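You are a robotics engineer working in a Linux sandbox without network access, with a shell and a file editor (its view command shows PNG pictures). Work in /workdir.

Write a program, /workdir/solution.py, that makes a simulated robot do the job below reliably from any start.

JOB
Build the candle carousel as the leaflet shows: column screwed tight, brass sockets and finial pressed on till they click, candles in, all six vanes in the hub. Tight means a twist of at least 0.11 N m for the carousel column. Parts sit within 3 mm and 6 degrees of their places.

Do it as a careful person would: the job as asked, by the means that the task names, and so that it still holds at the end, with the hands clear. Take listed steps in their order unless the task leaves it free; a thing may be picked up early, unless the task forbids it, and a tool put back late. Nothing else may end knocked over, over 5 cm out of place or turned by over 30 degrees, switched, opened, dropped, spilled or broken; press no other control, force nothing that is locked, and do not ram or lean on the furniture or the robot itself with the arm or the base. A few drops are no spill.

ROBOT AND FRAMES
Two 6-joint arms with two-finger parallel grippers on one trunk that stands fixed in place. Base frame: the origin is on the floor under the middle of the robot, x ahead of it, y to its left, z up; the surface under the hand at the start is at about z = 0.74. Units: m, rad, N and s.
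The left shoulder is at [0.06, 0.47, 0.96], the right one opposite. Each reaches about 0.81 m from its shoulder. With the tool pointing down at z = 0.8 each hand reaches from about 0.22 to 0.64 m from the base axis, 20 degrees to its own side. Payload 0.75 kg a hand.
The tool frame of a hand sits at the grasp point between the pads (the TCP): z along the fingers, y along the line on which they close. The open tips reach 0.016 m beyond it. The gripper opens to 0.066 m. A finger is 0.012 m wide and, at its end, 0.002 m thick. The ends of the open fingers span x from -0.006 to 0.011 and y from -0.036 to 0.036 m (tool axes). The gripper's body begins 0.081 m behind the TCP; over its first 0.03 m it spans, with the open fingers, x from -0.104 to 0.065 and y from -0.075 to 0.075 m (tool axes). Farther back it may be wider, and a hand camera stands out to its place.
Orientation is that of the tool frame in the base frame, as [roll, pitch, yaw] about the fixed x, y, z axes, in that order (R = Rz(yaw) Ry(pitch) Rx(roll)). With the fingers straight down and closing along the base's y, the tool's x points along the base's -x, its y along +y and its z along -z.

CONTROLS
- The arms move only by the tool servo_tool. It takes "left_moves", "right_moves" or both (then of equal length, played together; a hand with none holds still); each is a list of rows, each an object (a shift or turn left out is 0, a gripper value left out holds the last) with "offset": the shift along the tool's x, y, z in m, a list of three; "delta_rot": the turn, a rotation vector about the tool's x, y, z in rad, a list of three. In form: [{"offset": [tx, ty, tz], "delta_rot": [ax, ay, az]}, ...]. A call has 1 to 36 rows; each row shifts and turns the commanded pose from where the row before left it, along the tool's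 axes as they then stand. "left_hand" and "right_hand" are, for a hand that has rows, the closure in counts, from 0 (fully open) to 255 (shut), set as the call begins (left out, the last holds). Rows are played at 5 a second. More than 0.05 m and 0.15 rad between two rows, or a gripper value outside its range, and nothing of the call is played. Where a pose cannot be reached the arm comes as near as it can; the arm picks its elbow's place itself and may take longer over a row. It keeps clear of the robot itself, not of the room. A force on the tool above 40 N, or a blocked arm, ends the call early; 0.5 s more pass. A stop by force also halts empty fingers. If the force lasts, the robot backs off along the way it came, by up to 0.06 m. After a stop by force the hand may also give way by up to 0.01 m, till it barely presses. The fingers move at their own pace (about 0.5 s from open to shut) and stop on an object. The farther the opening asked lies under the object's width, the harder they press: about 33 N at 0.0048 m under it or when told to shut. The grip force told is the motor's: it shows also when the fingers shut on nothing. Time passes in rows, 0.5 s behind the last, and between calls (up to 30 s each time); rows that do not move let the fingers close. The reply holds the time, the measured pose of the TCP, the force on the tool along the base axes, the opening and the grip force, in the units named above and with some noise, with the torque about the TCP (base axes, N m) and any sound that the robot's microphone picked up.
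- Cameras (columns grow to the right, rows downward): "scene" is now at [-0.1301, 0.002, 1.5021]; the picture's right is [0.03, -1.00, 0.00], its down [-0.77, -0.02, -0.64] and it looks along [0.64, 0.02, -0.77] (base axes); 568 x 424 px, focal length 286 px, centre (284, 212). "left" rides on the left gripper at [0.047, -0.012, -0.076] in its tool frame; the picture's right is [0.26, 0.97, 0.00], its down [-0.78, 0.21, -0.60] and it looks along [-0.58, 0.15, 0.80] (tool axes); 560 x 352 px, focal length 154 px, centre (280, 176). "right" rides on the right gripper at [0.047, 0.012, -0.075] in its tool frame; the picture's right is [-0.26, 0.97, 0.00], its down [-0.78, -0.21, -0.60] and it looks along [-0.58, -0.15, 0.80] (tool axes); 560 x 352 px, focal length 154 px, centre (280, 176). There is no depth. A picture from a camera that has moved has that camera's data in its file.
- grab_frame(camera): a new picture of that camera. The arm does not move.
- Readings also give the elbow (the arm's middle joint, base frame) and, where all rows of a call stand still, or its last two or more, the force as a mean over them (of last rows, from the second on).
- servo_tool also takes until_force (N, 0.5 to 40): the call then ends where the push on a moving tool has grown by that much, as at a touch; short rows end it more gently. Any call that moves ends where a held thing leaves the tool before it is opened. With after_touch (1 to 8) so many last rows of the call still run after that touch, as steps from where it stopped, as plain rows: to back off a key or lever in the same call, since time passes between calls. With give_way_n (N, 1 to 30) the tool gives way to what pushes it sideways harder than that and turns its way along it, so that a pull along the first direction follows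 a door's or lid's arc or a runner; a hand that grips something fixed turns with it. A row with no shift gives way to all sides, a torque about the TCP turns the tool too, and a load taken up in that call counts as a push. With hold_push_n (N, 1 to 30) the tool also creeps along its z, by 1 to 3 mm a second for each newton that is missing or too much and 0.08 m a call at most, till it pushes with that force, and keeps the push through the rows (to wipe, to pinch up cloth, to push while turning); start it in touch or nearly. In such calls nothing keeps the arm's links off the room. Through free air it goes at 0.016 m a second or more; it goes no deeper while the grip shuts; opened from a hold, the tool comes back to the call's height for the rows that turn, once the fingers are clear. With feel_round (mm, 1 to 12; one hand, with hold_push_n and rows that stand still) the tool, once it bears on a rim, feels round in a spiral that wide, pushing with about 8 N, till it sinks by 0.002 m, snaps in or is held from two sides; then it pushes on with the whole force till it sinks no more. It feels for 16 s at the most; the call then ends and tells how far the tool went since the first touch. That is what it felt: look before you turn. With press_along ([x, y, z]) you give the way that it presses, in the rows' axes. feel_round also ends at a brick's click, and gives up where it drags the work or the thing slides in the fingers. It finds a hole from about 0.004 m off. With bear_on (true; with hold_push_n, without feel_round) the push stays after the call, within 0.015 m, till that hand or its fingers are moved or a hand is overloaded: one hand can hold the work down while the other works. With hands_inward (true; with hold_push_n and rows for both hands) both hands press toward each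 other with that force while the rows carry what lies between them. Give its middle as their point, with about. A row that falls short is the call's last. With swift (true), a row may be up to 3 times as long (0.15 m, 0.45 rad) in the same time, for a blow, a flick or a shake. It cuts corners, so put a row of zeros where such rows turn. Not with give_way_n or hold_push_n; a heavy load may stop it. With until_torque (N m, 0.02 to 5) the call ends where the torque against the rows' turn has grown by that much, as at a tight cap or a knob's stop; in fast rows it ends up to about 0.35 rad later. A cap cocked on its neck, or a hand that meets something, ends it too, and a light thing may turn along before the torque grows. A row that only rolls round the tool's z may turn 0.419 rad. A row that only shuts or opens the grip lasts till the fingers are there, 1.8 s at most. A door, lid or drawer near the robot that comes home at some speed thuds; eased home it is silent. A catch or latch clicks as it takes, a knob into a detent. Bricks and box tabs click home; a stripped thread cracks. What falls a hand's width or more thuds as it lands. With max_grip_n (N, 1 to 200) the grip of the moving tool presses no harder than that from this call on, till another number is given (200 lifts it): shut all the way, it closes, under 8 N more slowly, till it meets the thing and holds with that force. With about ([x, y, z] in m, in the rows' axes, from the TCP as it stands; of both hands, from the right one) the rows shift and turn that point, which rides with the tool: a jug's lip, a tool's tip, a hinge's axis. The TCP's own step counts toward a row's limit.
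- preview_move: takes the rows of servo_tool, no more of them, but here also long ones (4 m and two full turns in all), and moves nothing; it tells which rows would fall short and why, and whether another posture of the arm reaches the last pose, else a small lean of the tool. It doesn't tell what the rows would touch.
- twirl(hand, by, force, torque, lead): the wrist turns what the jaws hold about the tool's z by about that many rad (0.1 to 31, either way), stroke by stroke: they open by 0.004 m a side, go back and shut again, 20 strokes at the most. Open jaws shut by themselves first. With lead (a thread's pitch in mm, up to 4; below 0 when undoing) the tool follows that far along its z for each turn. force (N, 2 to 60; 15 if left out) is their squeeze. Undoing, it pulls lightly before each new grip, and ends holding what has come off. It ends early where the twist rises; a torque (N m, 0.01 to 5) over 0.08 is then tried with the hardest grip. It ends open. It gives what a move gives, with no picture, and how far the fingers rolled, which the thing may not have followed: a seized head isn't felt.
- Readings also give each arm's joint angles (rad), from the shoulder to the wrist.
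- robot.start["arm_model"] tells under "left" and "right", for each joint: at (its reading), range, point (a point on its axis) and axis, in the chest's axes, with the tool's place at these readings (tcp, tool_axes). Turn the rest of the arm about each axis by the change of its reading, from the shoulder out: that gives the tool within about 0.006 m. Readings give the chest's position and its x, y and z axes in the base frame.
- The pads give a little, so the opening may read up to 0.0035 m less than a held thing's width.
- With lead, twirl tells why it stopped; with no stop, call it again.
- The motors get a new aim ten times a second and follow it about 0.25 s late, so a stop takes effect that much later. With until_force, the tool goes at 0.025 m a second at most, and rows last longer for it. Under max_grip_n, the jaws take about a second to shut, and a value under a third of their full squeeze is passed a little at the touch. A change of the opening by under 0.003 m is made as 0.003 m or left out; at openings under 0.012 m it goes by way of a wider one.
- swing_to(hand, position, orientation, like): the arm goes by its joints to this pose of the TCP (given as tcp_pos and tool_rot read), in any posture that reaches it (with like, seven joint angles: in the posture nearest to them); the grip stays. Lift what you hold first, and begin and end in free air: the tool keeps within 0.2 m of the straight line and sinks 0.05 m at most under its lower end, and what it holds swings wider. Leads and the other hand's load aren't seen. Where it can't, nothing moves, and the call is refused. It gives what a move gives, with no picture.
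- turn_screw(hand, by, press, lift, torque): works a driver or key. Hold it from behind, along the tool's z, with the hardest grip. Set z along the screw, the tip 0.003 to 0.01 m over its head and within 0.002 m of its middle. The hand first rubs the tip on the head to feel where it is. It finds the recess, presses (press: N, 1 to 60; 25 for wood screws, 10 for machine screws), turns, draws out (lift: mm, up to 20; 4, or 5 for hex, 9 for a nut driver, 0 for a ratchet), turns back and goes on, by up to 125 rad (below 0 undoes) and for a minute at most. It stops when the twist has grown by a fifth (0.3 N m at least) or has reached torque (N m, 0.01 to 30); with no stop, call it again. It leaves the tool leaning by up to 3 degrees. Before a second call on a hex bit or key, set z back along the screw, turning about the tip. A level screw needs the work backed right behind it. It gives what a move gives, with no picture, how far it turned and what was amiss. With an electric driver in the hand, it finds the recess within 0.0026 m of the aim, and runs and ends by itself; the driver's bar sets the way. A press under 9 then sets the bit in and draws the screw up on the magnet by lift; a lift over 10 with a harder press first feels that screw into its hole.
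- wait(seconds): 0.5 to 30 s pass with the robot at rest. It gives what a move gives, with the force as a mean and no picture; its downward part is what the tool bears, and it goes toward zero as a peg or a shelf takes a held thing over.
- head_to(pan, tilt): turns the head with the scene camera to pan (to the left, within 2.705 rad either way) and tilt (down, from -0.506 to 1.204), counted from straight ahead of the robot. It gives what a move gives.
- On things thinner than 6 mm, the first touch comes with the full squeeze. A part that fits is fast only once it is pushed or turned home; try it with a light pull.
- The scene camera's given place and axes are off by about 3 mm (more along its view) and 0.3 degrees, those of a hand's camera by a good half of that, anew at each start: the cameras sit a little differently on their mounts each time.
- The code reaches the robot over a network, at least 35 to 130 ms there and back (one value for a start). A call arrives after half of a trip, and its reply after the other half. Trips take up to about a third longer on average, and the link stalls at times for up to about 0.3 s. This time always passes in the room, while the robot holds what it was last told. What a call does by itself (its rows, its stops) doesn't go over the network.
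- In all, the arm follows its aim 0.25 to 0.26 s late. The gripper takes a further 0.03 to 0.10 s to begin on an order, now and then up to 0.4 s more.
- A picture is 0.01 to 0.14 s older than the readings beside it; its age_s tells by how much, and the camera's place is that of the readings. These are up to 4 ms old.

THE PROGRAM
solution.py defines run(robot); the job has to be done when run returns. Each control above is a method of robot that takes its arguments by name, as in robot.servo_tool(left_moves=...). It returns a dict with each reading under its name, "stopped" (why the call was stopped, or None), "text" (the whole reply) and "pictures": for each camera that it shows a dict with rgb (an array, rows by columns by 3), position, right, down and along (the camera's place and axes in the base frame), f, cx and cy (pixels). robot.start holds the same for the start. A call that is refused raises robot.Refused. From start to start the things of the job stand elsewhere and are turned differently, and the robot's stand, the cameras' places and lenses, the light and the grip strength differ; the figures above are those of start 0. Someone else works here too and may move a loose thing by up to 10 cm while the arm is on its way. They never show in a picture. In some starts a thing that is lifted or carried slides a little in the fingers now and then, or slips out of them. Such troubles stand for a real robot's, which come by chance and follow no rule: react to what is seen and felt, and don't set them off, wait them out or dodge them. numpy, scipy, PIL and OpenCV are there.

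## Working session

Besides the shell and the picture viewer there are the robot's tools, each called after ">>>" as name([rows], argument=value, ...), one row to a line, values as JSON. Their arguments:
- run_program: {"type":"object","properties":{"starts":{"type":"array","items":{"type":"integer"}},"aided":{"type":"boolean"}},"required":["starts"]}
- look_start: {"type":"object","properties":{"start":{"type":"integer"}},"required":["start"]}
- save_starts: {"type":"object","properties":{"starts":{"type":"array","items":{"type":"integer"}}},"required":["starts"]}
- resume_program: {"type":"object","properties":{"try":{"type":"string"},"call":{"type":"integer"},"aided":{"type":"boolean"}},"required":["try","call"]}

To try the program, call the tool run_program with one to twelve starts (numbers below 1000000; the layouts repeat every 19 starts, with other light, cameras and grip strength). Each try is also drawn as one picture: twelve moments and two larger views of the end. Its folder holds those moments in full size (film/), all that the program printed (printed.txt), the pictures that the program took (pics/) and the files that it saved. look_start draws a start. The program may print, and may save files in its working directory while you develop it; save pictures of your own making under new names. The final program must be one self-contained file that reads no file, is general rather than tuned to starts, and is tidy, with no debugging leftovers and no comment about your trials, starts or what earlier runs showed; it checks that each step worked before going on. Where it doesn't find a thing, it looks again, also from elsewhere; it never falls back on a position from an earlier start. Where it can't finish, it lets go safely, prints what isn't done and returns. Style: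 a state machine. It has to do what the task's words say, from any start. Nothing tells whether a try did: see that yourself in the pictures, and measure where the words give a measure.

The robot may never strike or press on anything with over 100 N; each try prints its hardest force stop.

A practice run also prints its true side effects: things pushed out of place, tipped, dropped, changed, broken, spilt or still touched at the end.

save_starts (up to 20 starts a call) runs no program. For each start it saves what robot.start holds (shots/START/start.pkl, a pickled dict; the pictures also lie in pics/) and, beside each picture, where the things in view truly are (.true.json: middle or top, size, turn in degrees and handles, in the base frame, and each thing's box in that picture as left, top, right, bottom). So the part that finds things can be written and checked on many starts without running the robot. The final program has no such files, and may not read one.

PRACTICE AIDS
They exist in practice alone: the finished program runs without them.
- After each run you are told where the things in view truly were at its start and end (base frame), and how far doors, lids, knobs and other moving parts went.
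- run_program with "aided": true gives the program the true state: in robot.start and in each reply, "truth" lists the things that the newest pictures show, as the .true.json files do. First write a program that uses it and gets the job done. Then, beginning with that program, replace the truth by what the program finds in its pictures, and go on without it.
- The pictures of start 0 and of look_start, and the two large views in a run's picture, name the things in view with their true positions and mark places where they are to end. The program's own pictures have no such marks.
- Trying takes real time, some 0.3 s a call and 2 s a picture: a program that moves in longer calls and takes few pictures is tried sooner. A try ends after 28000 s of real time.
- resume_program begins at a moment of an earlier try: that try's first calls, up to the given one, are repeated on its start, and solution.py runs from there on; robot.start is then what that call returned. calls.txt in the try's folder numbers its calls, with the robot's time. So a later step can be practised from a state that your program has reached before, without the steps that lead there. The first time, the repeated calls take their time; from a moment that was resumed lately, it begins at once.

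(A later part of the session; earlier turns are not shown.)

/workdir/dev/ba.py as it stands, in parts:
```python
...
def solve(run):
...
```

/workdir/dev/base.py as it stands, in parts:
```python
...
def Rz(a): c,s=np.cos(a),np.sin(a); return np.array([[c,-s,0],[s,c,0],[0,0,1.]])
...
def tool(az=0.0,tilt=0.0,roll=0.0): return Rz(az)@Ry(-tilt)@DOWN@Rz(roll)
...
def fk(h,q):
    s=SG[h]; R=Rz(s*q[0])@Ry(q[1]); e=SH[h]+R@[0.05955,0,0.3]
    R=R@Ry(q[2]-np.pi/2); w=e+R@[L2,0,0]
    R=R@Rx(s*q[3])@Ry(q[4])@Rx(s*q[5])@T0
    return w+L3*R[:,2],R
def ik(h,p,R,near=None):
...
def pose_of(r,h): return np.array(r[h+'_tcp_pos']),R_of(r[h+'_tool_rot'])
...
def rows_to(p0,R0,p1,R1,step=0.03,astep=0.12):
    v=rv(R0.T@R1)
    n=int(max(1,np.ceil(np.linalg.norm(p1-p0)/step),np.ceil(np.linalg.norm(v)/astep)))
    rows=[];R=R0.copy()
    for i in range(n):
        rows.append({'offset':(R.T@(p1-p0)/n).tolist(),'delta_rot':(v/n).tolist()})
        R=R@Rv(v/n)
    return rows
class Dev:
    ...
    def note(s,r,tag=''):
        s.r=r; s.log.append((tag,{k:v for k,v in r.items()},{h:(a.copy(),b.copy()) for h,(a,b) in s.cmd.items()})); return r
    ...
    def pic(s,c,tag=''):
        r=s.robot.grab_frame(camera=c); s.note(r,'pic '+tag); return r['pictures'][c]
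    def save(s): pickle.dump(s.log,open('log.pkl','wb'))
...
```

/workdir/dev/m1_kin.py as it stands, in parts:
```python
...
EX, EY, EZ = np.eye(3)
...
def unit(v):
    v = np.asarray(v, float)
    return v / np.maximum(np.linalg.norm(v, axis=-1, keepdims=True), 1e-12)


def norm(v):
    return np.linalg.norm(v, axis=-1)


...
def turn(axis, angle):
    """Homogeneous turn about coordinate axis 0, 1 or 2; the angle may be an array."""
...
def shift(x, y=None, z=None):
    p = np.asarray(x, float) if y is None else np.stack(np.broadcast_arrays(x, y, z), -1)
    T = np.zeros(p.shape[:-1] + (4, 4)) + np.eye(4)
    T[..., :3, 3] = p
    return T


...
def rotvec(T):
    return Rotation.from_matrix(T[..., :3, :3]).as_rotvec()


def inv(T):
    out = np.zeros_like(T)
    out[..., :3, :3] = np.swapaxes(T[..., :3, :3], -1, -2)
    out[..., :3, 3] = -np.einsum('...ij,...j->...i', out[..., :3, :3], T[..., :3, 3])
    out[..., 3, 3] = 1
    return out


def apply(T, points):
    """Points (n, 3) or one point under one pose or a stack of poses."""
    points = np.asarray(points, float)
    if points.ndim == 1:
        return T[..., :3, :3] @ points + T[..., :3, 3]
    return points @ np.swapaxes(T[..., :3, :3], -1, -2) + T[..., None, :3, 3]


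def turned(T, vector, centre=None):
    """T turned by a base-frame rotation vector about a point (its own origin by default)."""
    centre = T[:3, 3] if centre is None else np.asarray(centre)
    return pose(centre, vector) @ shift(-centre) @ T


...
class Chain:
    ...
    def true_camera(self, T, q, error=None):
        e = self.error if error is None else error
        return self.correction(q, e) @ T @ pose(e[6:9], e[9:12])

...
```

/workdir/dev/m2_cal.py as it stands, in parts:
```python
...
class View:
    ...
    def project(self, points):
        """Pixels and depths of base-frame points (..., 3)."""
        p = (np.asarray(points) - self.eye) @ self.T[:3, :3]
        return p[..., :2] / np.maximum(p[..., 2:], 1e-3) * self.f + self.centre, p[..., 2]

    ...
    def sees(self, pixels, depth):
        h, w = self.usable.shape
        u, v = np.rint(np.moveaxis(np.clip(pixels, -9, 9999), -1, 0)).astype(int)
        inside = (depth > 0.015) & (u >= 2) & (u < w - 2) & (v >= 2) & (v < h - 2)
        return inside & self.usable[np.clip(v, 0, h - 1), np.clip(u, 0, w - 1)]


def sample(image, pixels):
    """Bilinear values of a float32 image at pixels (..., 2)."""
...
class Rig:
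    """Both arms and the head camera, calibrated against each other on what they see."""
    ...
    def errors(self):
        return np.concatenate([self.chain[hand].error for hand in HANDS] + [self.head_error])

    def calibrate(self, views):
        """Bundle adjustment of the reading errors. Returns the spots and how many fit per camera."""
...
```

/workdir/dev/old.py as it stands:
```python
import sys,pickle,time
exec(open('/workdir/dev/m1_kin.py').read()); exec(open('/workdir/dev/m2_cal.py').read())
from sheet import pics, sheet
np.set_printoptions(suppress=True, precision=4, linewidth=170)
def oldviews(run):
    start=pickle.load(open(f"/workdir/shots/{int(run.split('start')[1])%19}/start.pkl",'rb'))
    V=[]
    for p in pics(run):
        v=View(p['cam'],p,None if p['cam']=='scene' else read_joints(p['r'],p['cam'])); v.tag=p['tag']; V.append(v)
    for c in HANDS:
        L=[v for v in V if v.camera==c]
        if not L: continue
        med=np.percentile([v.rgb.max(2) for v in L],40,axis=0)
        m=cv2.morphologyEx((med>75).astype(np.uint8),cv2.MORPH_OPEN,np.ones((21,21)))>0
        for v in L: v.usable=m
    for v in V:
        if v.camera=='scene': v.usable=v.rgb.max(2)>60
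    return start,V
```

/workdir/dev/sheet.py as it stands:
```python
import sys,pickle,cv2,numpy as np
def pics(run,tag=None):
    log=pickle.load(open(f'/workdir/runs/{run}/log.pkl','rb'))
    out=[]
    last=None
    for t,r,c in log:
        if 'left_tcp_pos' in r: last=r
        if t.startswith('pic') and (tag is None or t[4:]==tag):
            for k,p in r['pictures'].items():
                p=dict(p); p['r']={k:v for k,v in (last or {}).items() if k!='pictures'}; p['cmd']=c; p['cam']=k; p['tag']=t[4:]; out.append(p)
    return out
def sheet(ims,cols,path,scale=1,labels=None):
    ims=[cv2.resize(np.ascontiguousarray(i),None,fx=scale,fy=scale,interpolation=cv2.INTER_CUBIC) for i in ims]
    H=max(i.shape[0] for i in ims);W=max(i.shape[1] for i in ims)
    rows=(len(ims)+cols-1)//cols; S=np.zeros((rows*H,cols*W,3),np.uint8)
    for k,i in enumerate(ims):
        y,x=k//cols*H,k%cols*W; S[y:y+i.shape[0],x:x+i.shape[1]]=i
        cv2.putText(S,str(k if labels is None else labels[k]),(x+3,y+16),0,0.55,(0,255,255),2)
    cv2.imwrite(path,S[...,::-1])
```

>>> run_program(starts=[12], aided=true)

```text
start 12: the program ran to its end; ended at 345 s after 218 calls; force stops 0; side effects: none; picture: runs/007_start12/film.png
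truly, at the start (base frame, m): carousel foot middle [0.553, 0.03, 0.766], turned -90.0 degrees; chime candle middle [0.393, -0.3, 0.79], turned -90.0 degrees; chime candle middle [0.463, -0.3, 0.79], turned -90.0 degrees; chime candle middle [0.533, -0.3, 0.79], turned -90.0 degrees; chime candle middle [0.603, -0.3, 0.79], turned -90.0 degrees; fan hub middle [0.477, -0.386, 0.75], turned -151.0 degrees; fan vane middle [0.32, 0.337, 0.747], turned 87.0 degrees; fan vane middle [0.342, 0.057, 0.753], turned -67.0 degrees; fan vane middle [0.323, 0.194, 0.751], turned 67.0 degrees; fan vane middle [0.568, 0.35, 0.764], turned 0.0 degrees; fan vane middle [0.568, 0.275, 0.764], turned 0.0 degrees; fan vane middle [0.568, 0.2, 0.764], turned 0.0 degrees; carousel column middle [0.646, -0.098, 0.764], turned 142.0 degrees; candle socket middle [0.308, -0.178, 0.753], turned 88.0 degrees; candle socket middle [0.463, -0.15, 0.763], turned 47.0 degrees; candle socket middle [0.373, -0.125, 0.763], turned 177.0 degrees
truly, at the end (base frame, m): carousel foot middle [0.553, 0.03, 0.766], turned -90.0 degrees; chime candle middle [0.393, -0.3, 0.79], turned -90.0 degrees; chime candle middle [0.463, -0.3, 0.79], turned -90.0 degrees; chime candle middle [0.533, -0.3, 0.79], turned -90.0 degrees; fan hub middle [0.477, -0.386, 0.75], turned -151.0 degrees; fan vane middle [0.32, 0.337, 0.747], turned 87.0 degrees; fan vane middle [0.342, 0.057, 0.753], turned -67.0 degrees; fan vane middle [0.323, 0.194, 0.751], turned 67.0 degrees; fan vane middle [0.568, 0.35, 0.764], turned 0.0 degrees; fan vane middle [0.568, 0.275, 0.764], turned 0.0 degrees; fan vane middle [0.568, 0.2, 0.764], turned 0.0 degrees; carousel column middle [0.646, -0.098, 0.764], turned 142.0 degrees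; candle socket middle [0.308, -0.178, 0.753], turned 88.0 degrees; candle socket middle [0.463, -0.15, 0.763], turned 47.0 degrees; candle socket middle [0.373, -0.125, 0.763], turned 177.0 degrees; candle socket middle [0.355, -0.391, 0.753], turned -6.0 degrees
UNREACHABLE left [0.38 0.03 1.05]
UNREACHABLE left [0.38 0.03 1.05]
UNREACHABLE left [0.38 0.03 1.05]
UNREACHABLE left [0.38 0.03 1.05]
UNREACHABLE left [0.38 0.03 1.05]
```

```bash
cd /workdir/dev && cat > mkcal.py <<'E'
from old import *
for run in sys.argv[1:]:
    start,V=oldviews(run)
    if '004' in run: sub=[v for v in V if v.tag!='leaf'][::1]
    else: sub=[v for i,v in enumerate(V) if i==0 or v.tag=='cal' or (v.tag in('vaneA','vaneB','rack','sock','fin') and i%3==0)]
    rig=Rig(start); X,n=rig.calibrate(sub); print(run,len(sub),n,rig.residual); print(rig.errors())
    for v in V: v.T=rig.true_camera(v)
    pickle.dump((rig,V),open(f'cal_{run}.pkl','wb'))
    print([(t,sum(v.tag==t for v in V)) for t in dict.fromkeys(v.tag for v in V)])
E
python3 mkcal.py 007_start12 004_start15
cat >> old.py <<'E'
def load(run): return pickle.load(open(f'/workdir/dev/cal_{run}.pkl','rb'))
def zoom(v,p,half,size=300,up=EZ):
    """virtual camera looking at p; returns image and projection function"""
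    z=unit(np.array(p)-v.eye); x=unit(np.cross(z,up) if abs(z@up)<0.98 else np.cross(z,EX)); y=np.cross(z,x); R=np.array([x,y,z]).T
    f=size/2/(half/norm(np.array(p)-v.eye))
    g=np.stack(np.meshgrid(np.arange(size),np.arange(size)),-1)-(size-1)/2
    d=np.concatenate([g/f,np.ones((size,size,1))],-1)@R.T
    uv,dep=v.project(v.eye+d)
    im=cv2.remap(v.rgb,uv.astype(np.float32),None,cv2.INTER_CUBIC)
    def pr(P):
        q=(np.asarray(P)-v.eye)@R; return q[...,:2]/q[...,2:]*f+(size-1)/2
    return im,pr
E
python3 - <<'E'
from old import *
rig,V=load('007_start12')
ims=[zoom(v,[0.322,0.194,0.755],0.065,320)[0] for v in V if v.tag=='vaneB'][:12]+[zoom(v,[0.32,0.337,0.755],0.065,320)[0] for v in V if v.tag=='vaneA'][-6:]+[zoom(v,[0.568,0.275,0.768],0.065,320)[0] for v in V if v.tag=='rack']
sheet(ims,6,'../v/a.png')
ims=[zoom(v,[0.308,-0.178,0.753],0.025,240)[0] for v in V if v.tag=='sock'][-8:]+[zoom(v,[0.385,-0.165,0.758],0.025,240)[0] for v in V if v.tag=='fin'][-8:]+[zoom(v,[0.373,-0.125,0.763],0.025,240)[0] for v in V if v.tag=='fin'][-8:]
sheet(ims,8,'../v/b.png')
E
```

```text
007_start12 47 {'left': 1821, 'right': 2402, 'scene': 115} 0.21910912339891753
[-0.0127  0.002   0.0002  0.0286  0.0291 -0.0009  0.001   0.     -0.0013 -0.0008  0.     -0.0002 -0.0018 -0.0002 -0.0004  0.011   0.0029  0.0001 -0.0245  0.0058 -0.0151
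 -0.0011 -0.      0.0015 -0.0027 -0.0013 -0.0009 -0.0003 -0.0011  0.0007  0.0013  0.0029  0.001  -0.0076  0.0018  0.0002]
[('', 1), ('cal', 28), ('vaneA', 13), ('vaneB', 13), ('rack', 6), ('sock', 13), ('fin', 9), ('grip', 22), ('gripc', 5), ('self', 5)]
004_start15 52 {'left': 2286, 'right': 576, 'scene': 46} 0.24807402682822519
[ 0.0225  0.004  -0.0017 -0.053   0.0025 -0.0948  0.0001 -0.0008  0.0006 -0.0013 -0.0015 -0.0003 -0.0007 -0.001  -0.0001  0.0151 -0.001   0.0043 -0.0472 -0.0047  0.0146
 -0.0003  0.     -0.0011 -0.0012  0.0008  0.0008  0.0021 -0.0019  0.0011 -0.002   0.0006 -0.0005 -0.0017 -0.0052 -0.0008]
[('', 1), ('leaf', 9), ('foot', 6), ('vane17', 10), ('vane31', 10), ('vanerack', 10), ('col', 3), ('hub', 6), ('socket', 6)]
```

View /workdir/v/a.png

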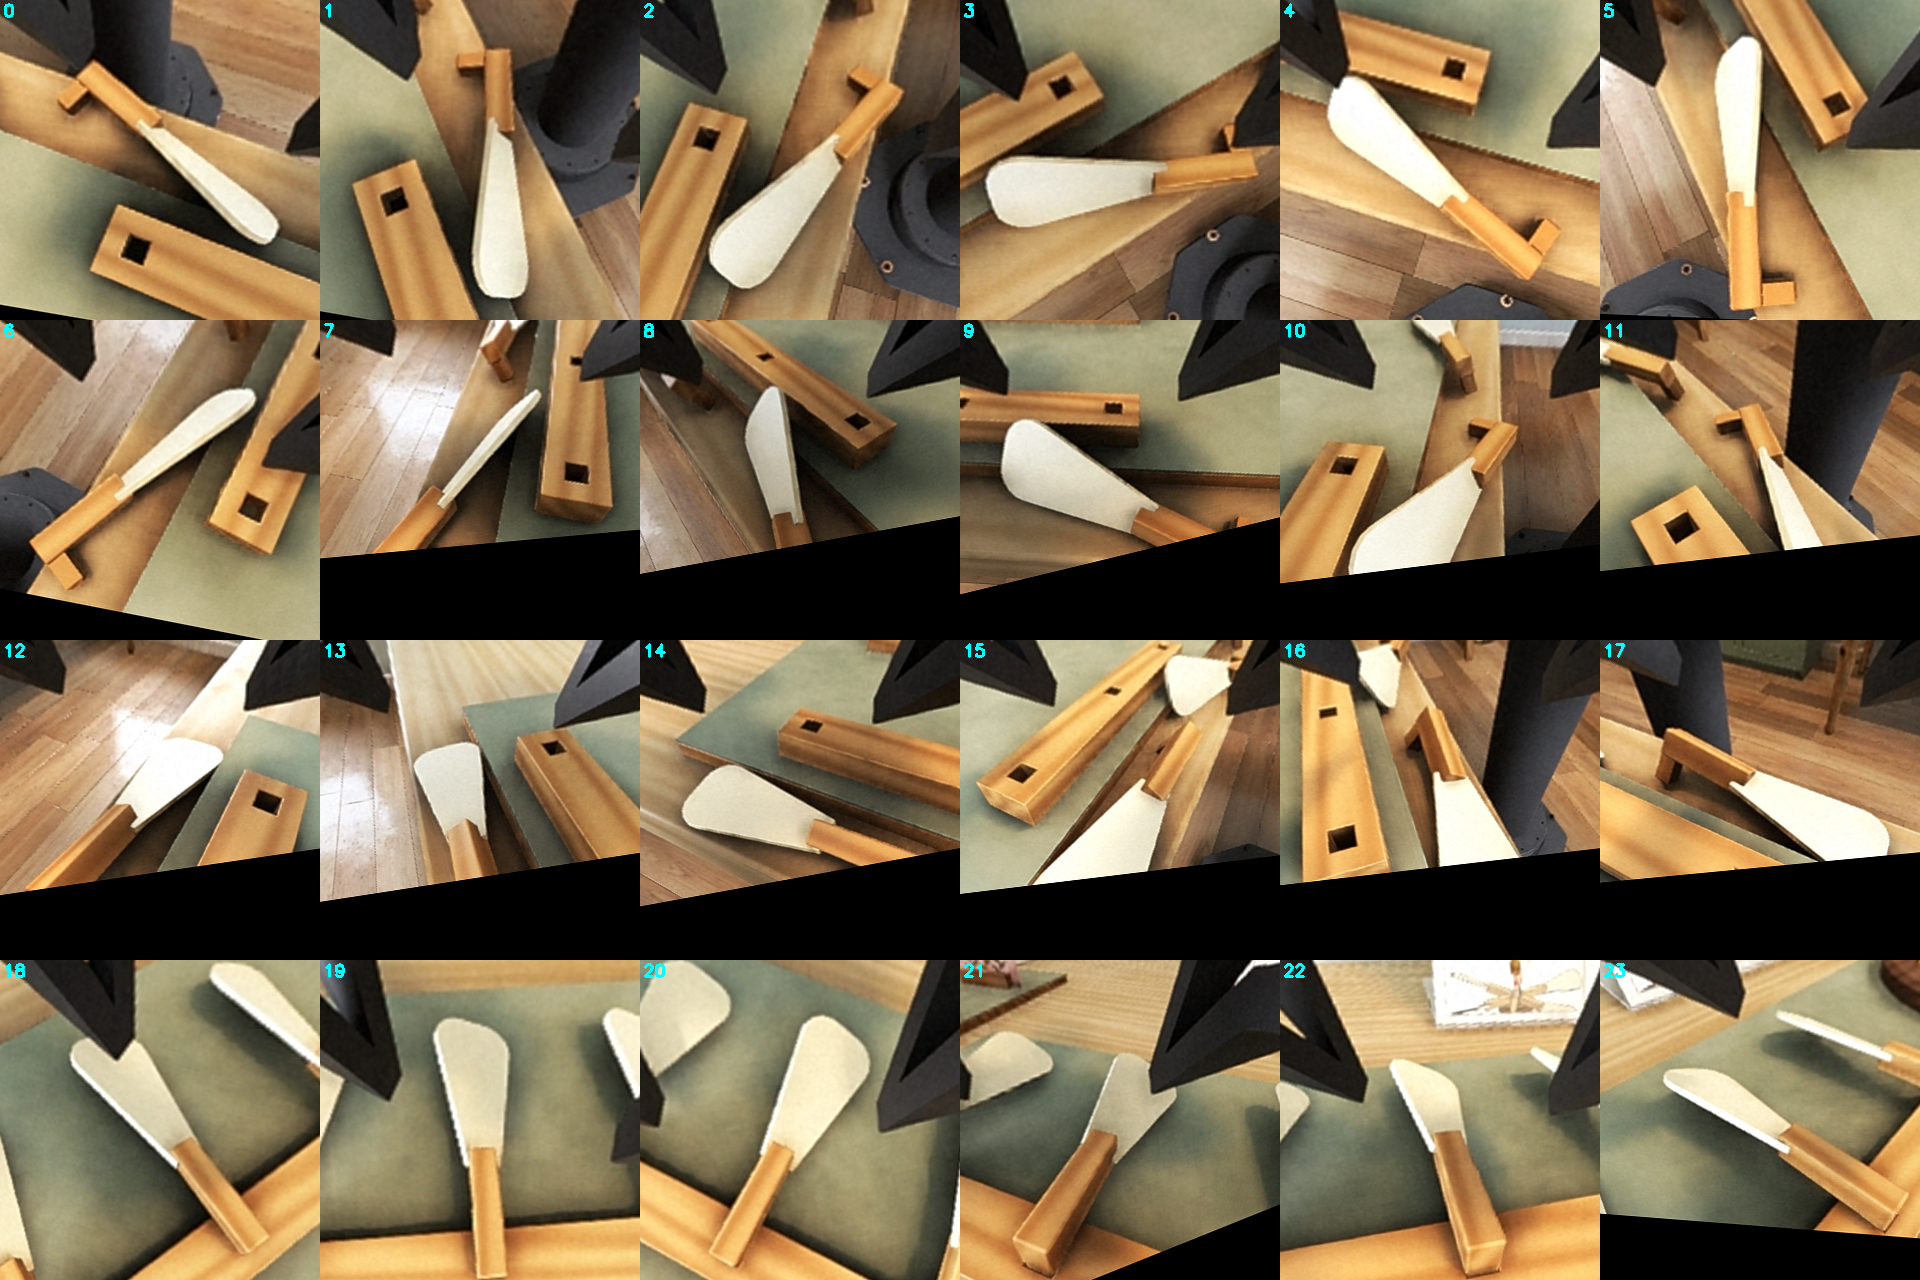

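View /workdir/v/b.png

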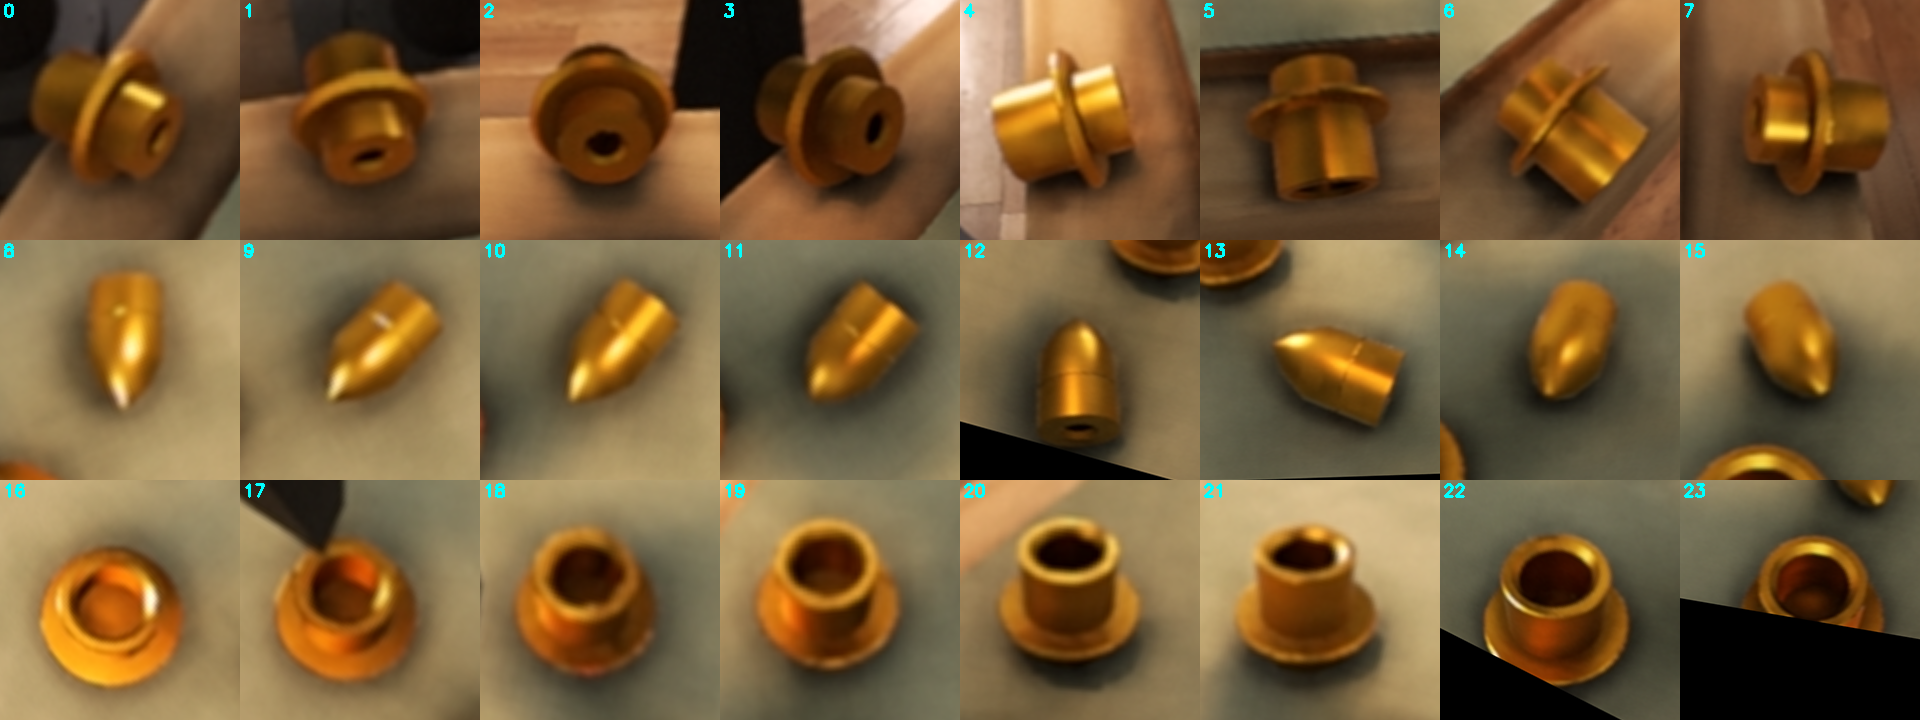

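```bash
cd /workdir/dev && cat > m3_shape.py <<'E'

# ------------------------------------------------------------------ shapes

def ring(radius, z, count=32, centre=(0.0, 0.0), phase=0.0):
    a = phase + 2 * np.pi * np.arange(count) / count
    return np.c_[centre[0] + radius * np.cos(a), centre[1] + radius * np.sin(a), np.full(count, float(z))]


def lathe(*profile, **options):
    """Corners of a convex turned piece, from (radius, z) pairs."""
    return np.vstack([ring(r, z, **options) for r, z in profile])


def box(xs, ys, zs):
    return np.array(list(itertools.product(xs, ys, zs)), float)


def planes_of(corners):
    equations = ConvexHull(corners).equations
    return equations[np.unique(equations.round(5) + 0.0, axis=0, return_index=True)[1]]


def ray_spans(planes, eye, rays):
    """Where the rays eye + t * ray enter and leave a convex piece."""
    room = -(planes[:, :3] @ eye + planes[:, 3])
    rate = rays @ planes[:, :3].T
    t = room / np.where(abs(rate) < 1e-12, 1e-12, rate)
    return np.where(rate < -1e-12, t, -np.inf).max(-1), np.where(rate >= -1e-12, t, np.inf).min(-1)


class Shape:
    """Convex pieces (in mm) and the rims of holes in their faces, sampled along their edges."""

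    def __init__(self, pieces, rims=(), spacing=1.5):
        self.pieces = [np.asarray(p) / 1000 for p in pieces]
        self.planes = [planes_of(p) for p in self.pieces]
        self.corners = np.vstack(self.pieces)
        self.middle = (self.corners.min(0) + self.corners.max(0)) / 2
        self.radius = norm(self.corners - self.middle).max()
        edges = []
        for k, piece in enumerate(self.pieces):
            hull = ConvexHull(piece)
            for i, j in zip(*np.nonzero(hull.neighbors > np.arange(len(hull.neighbors))[:, None])):
                n1, n2 = hull.equations[i, :3], hull.equations[hull.neighbors[i, j], :3]
                if n1 @ n2 < 0.99995:
                    edges.append((*piece[np.delete(hull.simplices[i], j)], n1, n2, k))
        for loop, normal in rims:
            loop = np.asarray(loop) / 1000
            edges += [(a, b, normal, normal, -1) for a, b in zip(loop, np.roll(loop, -1, 0))]
        rows, due = [], 0.5
        for a, b, n1, n2, k in edges:
            due += norm(b - a) * 1000 / spacing
            count, due = int(due), due % 1
            rows += [(*(a + (b - a) * (i + 0.5) / count), *unit(b - a), *n1, *n2, k) for i in range(count)]
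        rows = np.array(rows)
        self.points, self.tangents, self.n1, self.n2 = np.split(rows[:, :12], 4, axis=1)
        self.owner = rows[:, 12].astype(int)
        self.crease = (np.sum(self.n1 * self.n2, 1) < 0.8) | (self.owner < 0)

    def outline(self, eye):
        """Edge samples seen from the eye (shape's frame): indices, outward ways, outer or not."""
        sight = eye - self.points
        front1, front2 = np.sum(self.n1 * sight, 1) > 0, np.sum(self.n2 * sight, 1) > 0
        index = np.flatnonzero((front1 != front2) | (self.crease & front1))
        outer = (front1 != front2)[index]
        out = unit(np.cross(self.tangents[index], sight[index]))
        out *= np.where(np.sum(out * (self.n1 + self.n2)[index], 1) < 0, -1, 1)[:, None]
        rays = self.points[index] + 1e-4 * out - eye
        slack = 4e-4 / norm(rays)
        seen = np.ones(len(index), bool)
        for k, planes in enumerate(self.planes):
            enter, leave = ray_spans(planes, eye, rays)
            hit = (enter < leave) & (leave > 0) & (self.owner[index] != k)
            seen &= ~(hit & (enter < 1 - slack))
            outer &= ~hit
        return index[seen], out[seen], outer[seen]

    def hides(self, T, eye, points):
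        """Which base-frame points this shape at T hides from the eye."""
        back = inv(T)
        eye = apply(back, eye)
        rays = apply(back, points) - eye
        along = np.clip((rays @ (self.middle - eye)) / np.sum(rays * rays, -1), 0, 1)
        near = np.flatnonzero(norm(eye + rays * along[:, None] - self.middle) < self.radius)
        hidden = np.zeros(len(rays), bool)
        for planes in self.planes if len(near) else ():
            enter, leave = ray_spans(planes, eye, rays[near])
            hidden[near] |= (enter < leave) & (leave > 0) & (enter < 1 - 6e-4 / norm(rays[near]))
        return hidden

    def depth_outside(self, points):
        """About how far points (shape's frame) lie outside it; below zero inside."""
        return np.min([(points @ p[:, :3].T + p[:, 3]).max(-1) for p in self.planes], 0)


# ------------------------------------------------------------ edge fitting

COLOUR_AXES = np.array([[0.3, 0.4, 0.3], [1.3, -1.3, 0.0], [0.6, 0.6, -1.2]], np.float32)


def smoothed(view, blur):
    if blur not in view.cache:
        view.cache[blur] = cv2.GaussianBlur(view.rgb.astype(np.float32) @ COLOUR_AXES.T, (0, 0), blur)
    return view.cache[blur]


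def seen_edges(shape, T, view, others=(), most=160):
    """The shape's visible edge samples: places, pixels, pixel normals, weights and outer flags."""
    index, out, outer = shape.outline(apply(inv(T), view.eye))
    keep = np.unique(np.linspace(0, len(index) - 1, min(most, len(index))).astype(int))
    index, out, outer = index[keep], out[keep], outer[keep]
    X = apply(T, shape.points[index])
    pixel, depth = view.project(X)
    along = view.project(X + 1e-4 * shape.tangents[index] @ T[:3, :3].T)[0] - pixel
    normal = unit(along[:, ::-1] * [1, -1])
    outward = view.project(X + 1e-4 * out @ T[:3, :3].T)[0] - pixel
    normal *= np.where(np.sum(normal * outward, 1) < 0, -1, 1)[:, None]
    good = view.sees(pixel, depth)
    for other, where in others:
        good &= ~other.hides(where, view.eye, X)
    weight = np.minimum(1, norm(along) * depth / (1e-4 * view.f)) * np.where(outer | (shape.owner[index] < 0), 1, 0.4)
    return X[good], pixel[good], normal[good], weight[good], outer[good]


def edge_strength(before, after):
    """Colour step between two samples, for the brightness there."""
    return norm(after - before) / (25 + 0.25 * (before[..., 0] + after[..., 0]))


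def nearest_edges(view, pixel, normal, reach):
    """For each sample, the offset along its normal to the likeliest edge, and that edge's worth."""
    steps = np.arange(-np.ceil(2 * reach) - 3, np.ceil(2 * reach) + 3.5) / 2
    side = normal[:, None, ::-1] * [0.7, -0.7]
    line = pixel[:, None] + steps[:, None] * normal[:, None]
    image = smoothed(view, 0.6)
    profile = (sample(image, line + side) + sample(image, line - side)) / 2
    slope = norm(profile[:, 3:] - profile[:, :-3])
    strength = edge_strength(profile[:, :-3], profile[:, 3:])[:, 1:-1]
    left, middle, right = slope[:, :-2], slope[:, 1:-1], slope[:, 2:]
    offset = steps[2:-3] + 0.25 + 0.25 * (left - right) / np.minimum(left - 2 * middle + right, -1e-6)
    worth = np.where((middle >= left) & (middle > right), strength ** 2 / (strength ** 2 + 0.22 ** 2), 0)
    best = np.arange(len(pixel)), (worth * np.exp(-(offset / reach) ** 2)).argmax(1)
    return np.clip(offset[best], -reach, reach), worth[best]


class Fit:
    """A pose with how well the pictures bear it out (0 to 1) and how much of it was seen."""

    def __init__(self, T, score, seen, information):
        self.T, self.score, self.seen, self.information = T, score, seen, information


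def refine(shape, T, views, others=(), reach=(4, 3, 2, 1.5, 1.2), spread=(0.01, 0.2), stiffness=None):
    """Pull the shape's edges onto the pictures' edges. Poses move about the shape's middle;
    `stiffness` (6 x 6, base frame) or `spread` (m, rad) holds them to the first guess."""
    first = T
    if stiffness is None:
        stiffness = np.diag(np.repeat(spread, 3) ** -2.0)
    for step, width in enumerate(tuple(reach) + (reach[-1],)):
        centre = apply(T, shape.middle)
        H, b, hit, total = np.zeros((6, 6)), np.zeros(6), 0.0, 1e-6
        for view in views:
            X, pixel, normal, weight, _ = seen_edges(shape, T, view, others)
            if len(X) < 4:
                continue
            offset, worth = nearest_edges(view, pixel, normal, width)
            depth = (X - view.eye) @ view.T[:3, 2]
            slope = (pixel - view.centre) / view.f
            push = (np.c_[normal, -np.sum(normal * slope, 1)] * (view.f / depth)[:, None]) @ view.T[:3, :3].T
            J = np.c_[push, np.cross(X - centre, push)]
            dense = min(1.0, np.ptp(pixel, axis=0).sum() * 2.0 / len(X))
            w = dense * weight * worth / (1 + (offset / (0.45 * width)) ** 2) / (0.8 * width) ** 2
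            H += (J.T * w) @ J
            b += J.T @ (w * offset)
            hit += dense * np.sum(weight * worth * np.exp(-(offset / 0.9) ** 2))
            total += dense * weight.sum()
        if step == len(reach):
            return Fit(T, hit / total, total, H)
        away = np.r_[centre - apply(first, shape.middle), rotvec(T @ inv(first))]
        move = np.linalg.solve(H + stiffness, b - stiffness @ away)
        T = shift(move[:3]) @ turned(T, move[3:], centre)

E
cat >> old.py <<'E'
exec(open('/workdir/dev/m3_shape.py').read())
def overlay(items,v,p=None,half=None,size=300,others=()):
    s,T=items[0]
    im,pr=zoom(v,apply(T,s.middle) if p is None else p,half or s.radius*1.25,size); im=np.ascontiguousarray(im)
    for s,T in items:
        X,_,_,w,o=seen_edges(s,T,v,others,most=400)
        for q,oo in zip(pr(X),o): cv2.circle(im,tuple(np.rint(q*16).astype(int).tolist()),10,(0,80,255) if oo else (0,255,0),-1,cv2.LINE_AA,4)
    return im
def tune(make,par,insts,free=None,rounds=6,reach=1.5,dz=None):
    """insts: list of [T,views]; joint GN on dims through numeric differences of the offsets"""
    par=dict(par); free=free or list(par)
    for it in range(rounds):
        s=make(**par)
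        for I in insts: I[0]=refine(s,I[0],I[1],reach=(3,2,1.5) if it==0 else (1.5,1.2)).T
        def score(s):
            tot=0;n=0
            for T,V in insts:
                for v in V:
                    X,px,nn,w,o=seen_edges(s,T,v,most=2000)
                    if len(X)<4: continue
                    off,wo=nearest_edges(v,px,nn,reach); tot+=np.sum(w*wo*np.exp(-(off/0.8)**2)); n+=w.sum()
            return tot/n
        h=0.4 if it<2 else 0.2
        for k in free:
            f=[score(make(**{**par,k:par[k]+d*h})) for d in (-2,-1,0,1,2)]; c=np.polyfit([-2,-1,0,1,2],f,2)
            par[k]+=h*(np.clip(-c[1]/2/c[0],-2,2) if c[0]<0 else np.argmax(f)-2)
        print(round(max(f),3),{k:round(float(x),2) for k,x in par.items()},flush=True)
    return par
def near(V,p,d=0.17,cam=None): return [v for v in V if v.camera!='scene' and norm(v.eye-p)<d and v.sees(*v.project(np.array(p)))]
def ypr(c,yaw,tilt,s=None):
    T=turn(2,np.radians(yaw))@turn(1,np.radians(tilt)); return shift(c)@T@(shift(-s.middle) if s else np.eye(4))
E
cat > t_dim1.py <<'E'
from old import *
rig,V=load('007_start12'); rig2,V2=load('004_start15')
def socket(rs,hs,hf,hf2,rf,rc,h,ri,rh):
    return Shape([lathe((rs,0),(rs,hs)),lathe((rf,hf),(rf,hf2)),lathe((rc,hf2),(rc,h))],[(ring(ri,h),EZ),(ring(rh,0,16),-EZ)],spacing=1.0)
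par=dict(rs=8.5,hs=8,hf=8.5,hf2=10.5,rf=15,rc=10,h=25,ri=7,rh=3.5); s=socket(**par)
def best(s,c,views,tilts,yaws=range(0,360,20)):
    F=[refine(s,ypr(c,y,t,s),views[::2],reach=(6,4,3,2,1.5)) for t in tilts for y in (yaws if t else [0])]; f=max(F,key=lambda f:f.score); print('score',f.score,apply(f.T,s.middle),f.T[:3,2]); return f.T
I=[]
for VV,c,t in ((V,[0.308,-0.178,0.753],109),(V,[0.373,-0.125,0.763],0),(V,[0.463,-0.15,0.763],0),(V2,[0.445,-0.011,0.763],0)):
    vs=near(VV,c,0.16); I.append([best(s,c,vs,[t]),vs])
par=tune(socket,par,I,rounds=4); s=socket(**par)
for T,vs in I: print(T[:3,3],T[:3,2],apply(T,s.middle))
ims=[overlay([(s,I[0][0])],v,size=240) for v in I[0][1][-8:]]+[overlay([(s,I[1][0])],v,size=240) for v in I[1][1][-8:]]
def finial(r,h1,r2,h2,r3,h3,h,rh): return Shape([lathe((r,0),(r,h1),(r2,h2),(r3,h3),(0.4,h))],[(ring(rh,0,16),-EZ)],spacing=1.0)
par=dict(r=7.5,h1=14,r2=6.5,h2=19,r3=3.5,h3=24,h=28,rh=2.8); s=finial(**par); c=[0.385,-0.165,0.758]; vs=near(V,c,0.16)
I=[[best(s,c,vs,[90]),vs]]; par=tune(finial,par,I,rounds=5,free=['r','h1','r2','r3','h','rh']); s=finial(**par); print(I[0][0])
ims+=[overlay([(s,I[0][0])],v,size=240) for v in vs[-8:]]
sheet(ims,8,'../v/b.png')
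E
time python3 t_dim1.py
```

```text
score 0.38125464118911445 [ 0.3058 -0.1778  0.7529] [-0.9639 -0.0131 -0.2661]
score 0.399787419825127 [ 0.3704 -0.125   0.7628] [0.0994 0.0037 0.995 ]
score 0.48867801035273384 [ 0.4603 -0.1496  0.7622] [0.0692 0.0067 0.9976]
score 0.5771050739342095 [ 0.4433 -0.0129  0.7642] [-0.0178 -0.0039  0.9998]
0.452 {'rs': 8.95, 'hs': 8.8, 'hf': 9.3, 'hf2': 10.17, 'rf': 15.02, 'rc': 9.77, 'h': 24.97, 'ri': 6.2, 'rh': 2.7}
0.495 {'rs': 8.88, 'hs': 9.6, 'hf': 9.45, 'hf2': 10.08, 'rf': 15.02, 'rc': 9.75, 'h': 24.86, 'ri': 6.11, 'rh': 1.9}
0.521 {'rs': 9.0, 'hs': 10.0, 'hf': 9.49, 'hf2': 10.05, 'rf': 15.02, 'rc': 9.85, 'h': 24.83, 'ri': 6.24, 'rh': 1.5}
0.528 {'rs': 9.0, 'hs': 10.24, 'hf': 9.54, 'hf2': 10.05, 'rf': 15.02, 'rc': 9.86, 'h': 24.82, 'ri': 6.31, 'rh': 1.1}
[ 0.3171 -0.1775  0.7565] [-0.9479 -0.0335 -0.3168] [ 0.3053 -0.1779  0.7526]
[ 0.3698 -0.1248  0.7499] [ 0.0142 -0.0073  0.9999] [ 0.37   -0.1249  0.7623]
[ 0.4602 -0.1495  0.7498] [-0.0084 -0.0064  0.9999] [ 0.4601 -0.1495  0.7622]
[ 0.4437 -0.0126  0.7517] [-0.039  -0.0118  0.9992] [ 0.4432 -0.0128  0.7641]
score 0.5264321547645449 [ 0.3858 -0.1669  0.7586] [-0.7953  0.6048  0.0416]
0.551 {'r': 7.54, 'h1': 14.8, 'r2': 6.25, 'h2': 19.0, 'r3': 2.7, 'h3': 24.0, 'h': 27.2, 'rh': 3.19}
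0.55 {'r': 7.55, 'h1': 15.6, 'r2': 6.13, 'h2': 19.0, 'r3': 2.35, 'h3': 24.0, 'h': 26.55, 'rh': 3.17}
0.568 {'r': 7.58, 'h1': 15.54, 'r2': 6.18, 'h2': 19.0, 'r3': 2.29, 'h3': 24.0, 'h': 26.15, 'rh': 3.2}
0.565 {'r': 7.59, 'h1': 15.51, 'r2': 6.14, 'h2': 19.0, 'r3': 2.3, 'h3': 24.0, 'h': 25.75, 'rh': 3.26}
0.572 {'r': 7.59, 'h1': 15.11, 'r2': 6.15, 'h2': 19.0, 'r3': 2.38, 'h3': 24.0, 'h': 26.0, 'rh': 3.21}
[[-0.0959 -0.6012 -0.7933  0.3969]
 [-0.0704 -0.7909  0.6078 -0.1754]
 [-0.9929  0.1141  0.0335  0.7581]
 [ 0.      0.      0.      1.    ]]
real	0m18.837s
user	0m18.772s
sys	0m0.143s
```

View /workdir/v/b.png

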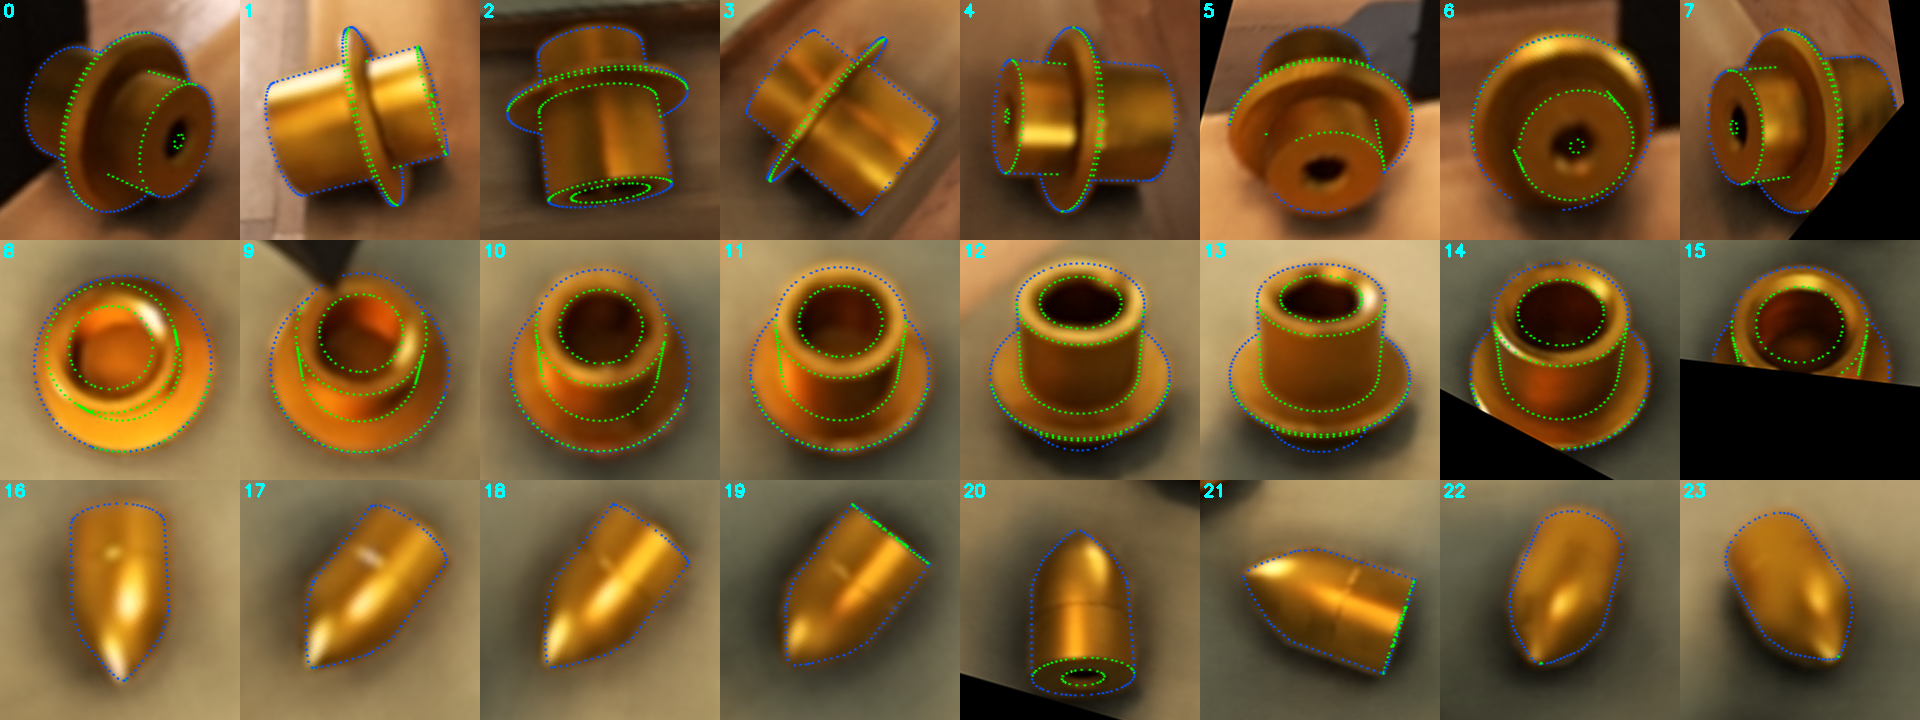

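```bash
cd /workdir/dev && python3 - <<'E'
from old import *
rig,V=load('007_start12'); rig2,V2=load('004_start15')
ims=[]
def add(VV,c,half,n,d=0.25):
    vs=sorted(near(VV,c,d),key=lambda v:norm(v.eye-c))[:n]
    for v in vs: ims.append(zoom(v,c,half,320)[0])
add(V2,[0.372,-0.228,0.753],0.1,3); add(V2,[0.372,-0.228,0.753],0.1,0); add(V2,[0.32,-0.226,0.753],0.04,3)
add(V2,[0.497,0.179,0.774],0.012,2); add(V2,[0.497-0.041,0.179+0.041,0.772],0.012,2);add(V2,[0.497-0.06,0.179+0.06,0.76],0.04,2)
add(V2,[0.296,-0.171,0.763],0.035,3); add(V2,[0.343,-0.15,0.80],0.045,3)
sheet(ims,6,'../v/a.png')
E
cat > e5.py <<'E'
def run(robot):
    d=Dev(robot)
    def jgo(h,p,R,**k):
        q0=ik(h,*d.cmd[h]); q1=ik(h,np.array(p),R)
        if q1 is None or q1[2]<0.33 or q1[4]<0.12 or abs(q1[5])>2.9 or abs(q1[3])>2.5: print('skip',h,p,q1); return False
        n=int(np.ceil(max(abs(q1-q0).max()/0.1,np.linalg.norm(np.array(p)-d.cmd[h][0])/0.025,1))); rows=[]; a=d.cmd[h]
        for i in range(1,n+1):
            qi=q0+(q1-q0)*i/n; b=(d.cmd[h][0]+(np.array(p)-d.cmd[h][0])*i/n,fk(h,qi)[1]); rows+=rows_to(*a,*b,0.045,0.14); a=b
        rows+=[{'offset':[0,0,0]}]*2
        while rows: r=robot.servo_tool(**{h+'_moves':rows[:36]},**k); rows=rows[36:]
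        d.cmd[h]=(np.array(p,float),R); d.note(r,'go')
        e=np.linalg.norm(pose_of(r,h)[0]-p)
        if e>0.03 or r['stopped']: print('short',h,p,e,r['stopped']); d.cmd[h]=pose_of(r,h)
        return True
    jgo('right',[0.33,-0.25,1.0],tool(0.9,0.3))
    jgo('right',[0.36,-0.1,0.98],tool(1.3,0.75))
    P=[0.38,0.10,0.93]
    for i,roll in enumerate(np.radians([-150,-120,-90,-60,-30,0,30,60,90,120,150])):
        jgo('left',P,tool(-0.86,0)@Rz(roll)); d.pic('right','grip'); d.pic('scene','grip')
    jgo('left',P,tool(-0.86,0)@Rz(np.radians(-40)))
    for c in (0,60,120,180,220,255):
        r=jgo('left',P,d.cmd['left'][1],left_hand=c); d.note(robot.wait(seconds=1)); d.pic('right','gripc'); d.pic('left','self'); print(c,d.log[-3][1]['left_gripper_width'])
    jgo('left',[0.25,0.45,1.05],tool())
    jgo('right',[0.45,-0.1,0.92],tool(0.8,0.3))
    for p,a,t in (([0.62,-0.11,0.82],0.6,0.6),([0.62,-0.11,0.82],0.2,0.7),([0.62,-0.13,0.82],0.9,0.7),([0.58,-0.1,0.82],0.6,0.4),([0.55,-0.02,0.83],0.8,0.7),([0.53,-0.03,0.81],0.8,0.7),([0.53,-0.03,0.81],0.4,0.7),([0.5,-0.2,0.9],0.4,0.3),([0.5,-0.39,0.88],0.2,0.2),([0.49,-0.39,0.8],0,0),([0.49,-0.39,0.8],0,0.5),([0.48,-0.39,0.8],0.3,0.6),([0.48,-0.40,0.8],-0.4,0.5)):
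        if jgo('right',p,tool(a,t)): d.pic('right','more')
    d.save()
E
cat base.py e5.py > ../solution.py; grep -n "" ../runs/007_start12/calls.txt | sed -n '178,190p'
```

```text
178:178 318.6 s grab_frame
179:179 326.6 s servo_tool
180:180 327.6 s servo_tool
181:181 327.7 s grab_frame
182:182 329.9 s servo_tool
183:183 330.0 s grab_frame
184:184 335.4 s servo_tool
185:185 338.1 s servo_tool
186:186 341.3 s servo_tool
187:187 341.4 s grab_frame
188:188 341.5 s grab_frame
189:189 341.6 s grab_frame
190:190 341.8 s grab_frame
```

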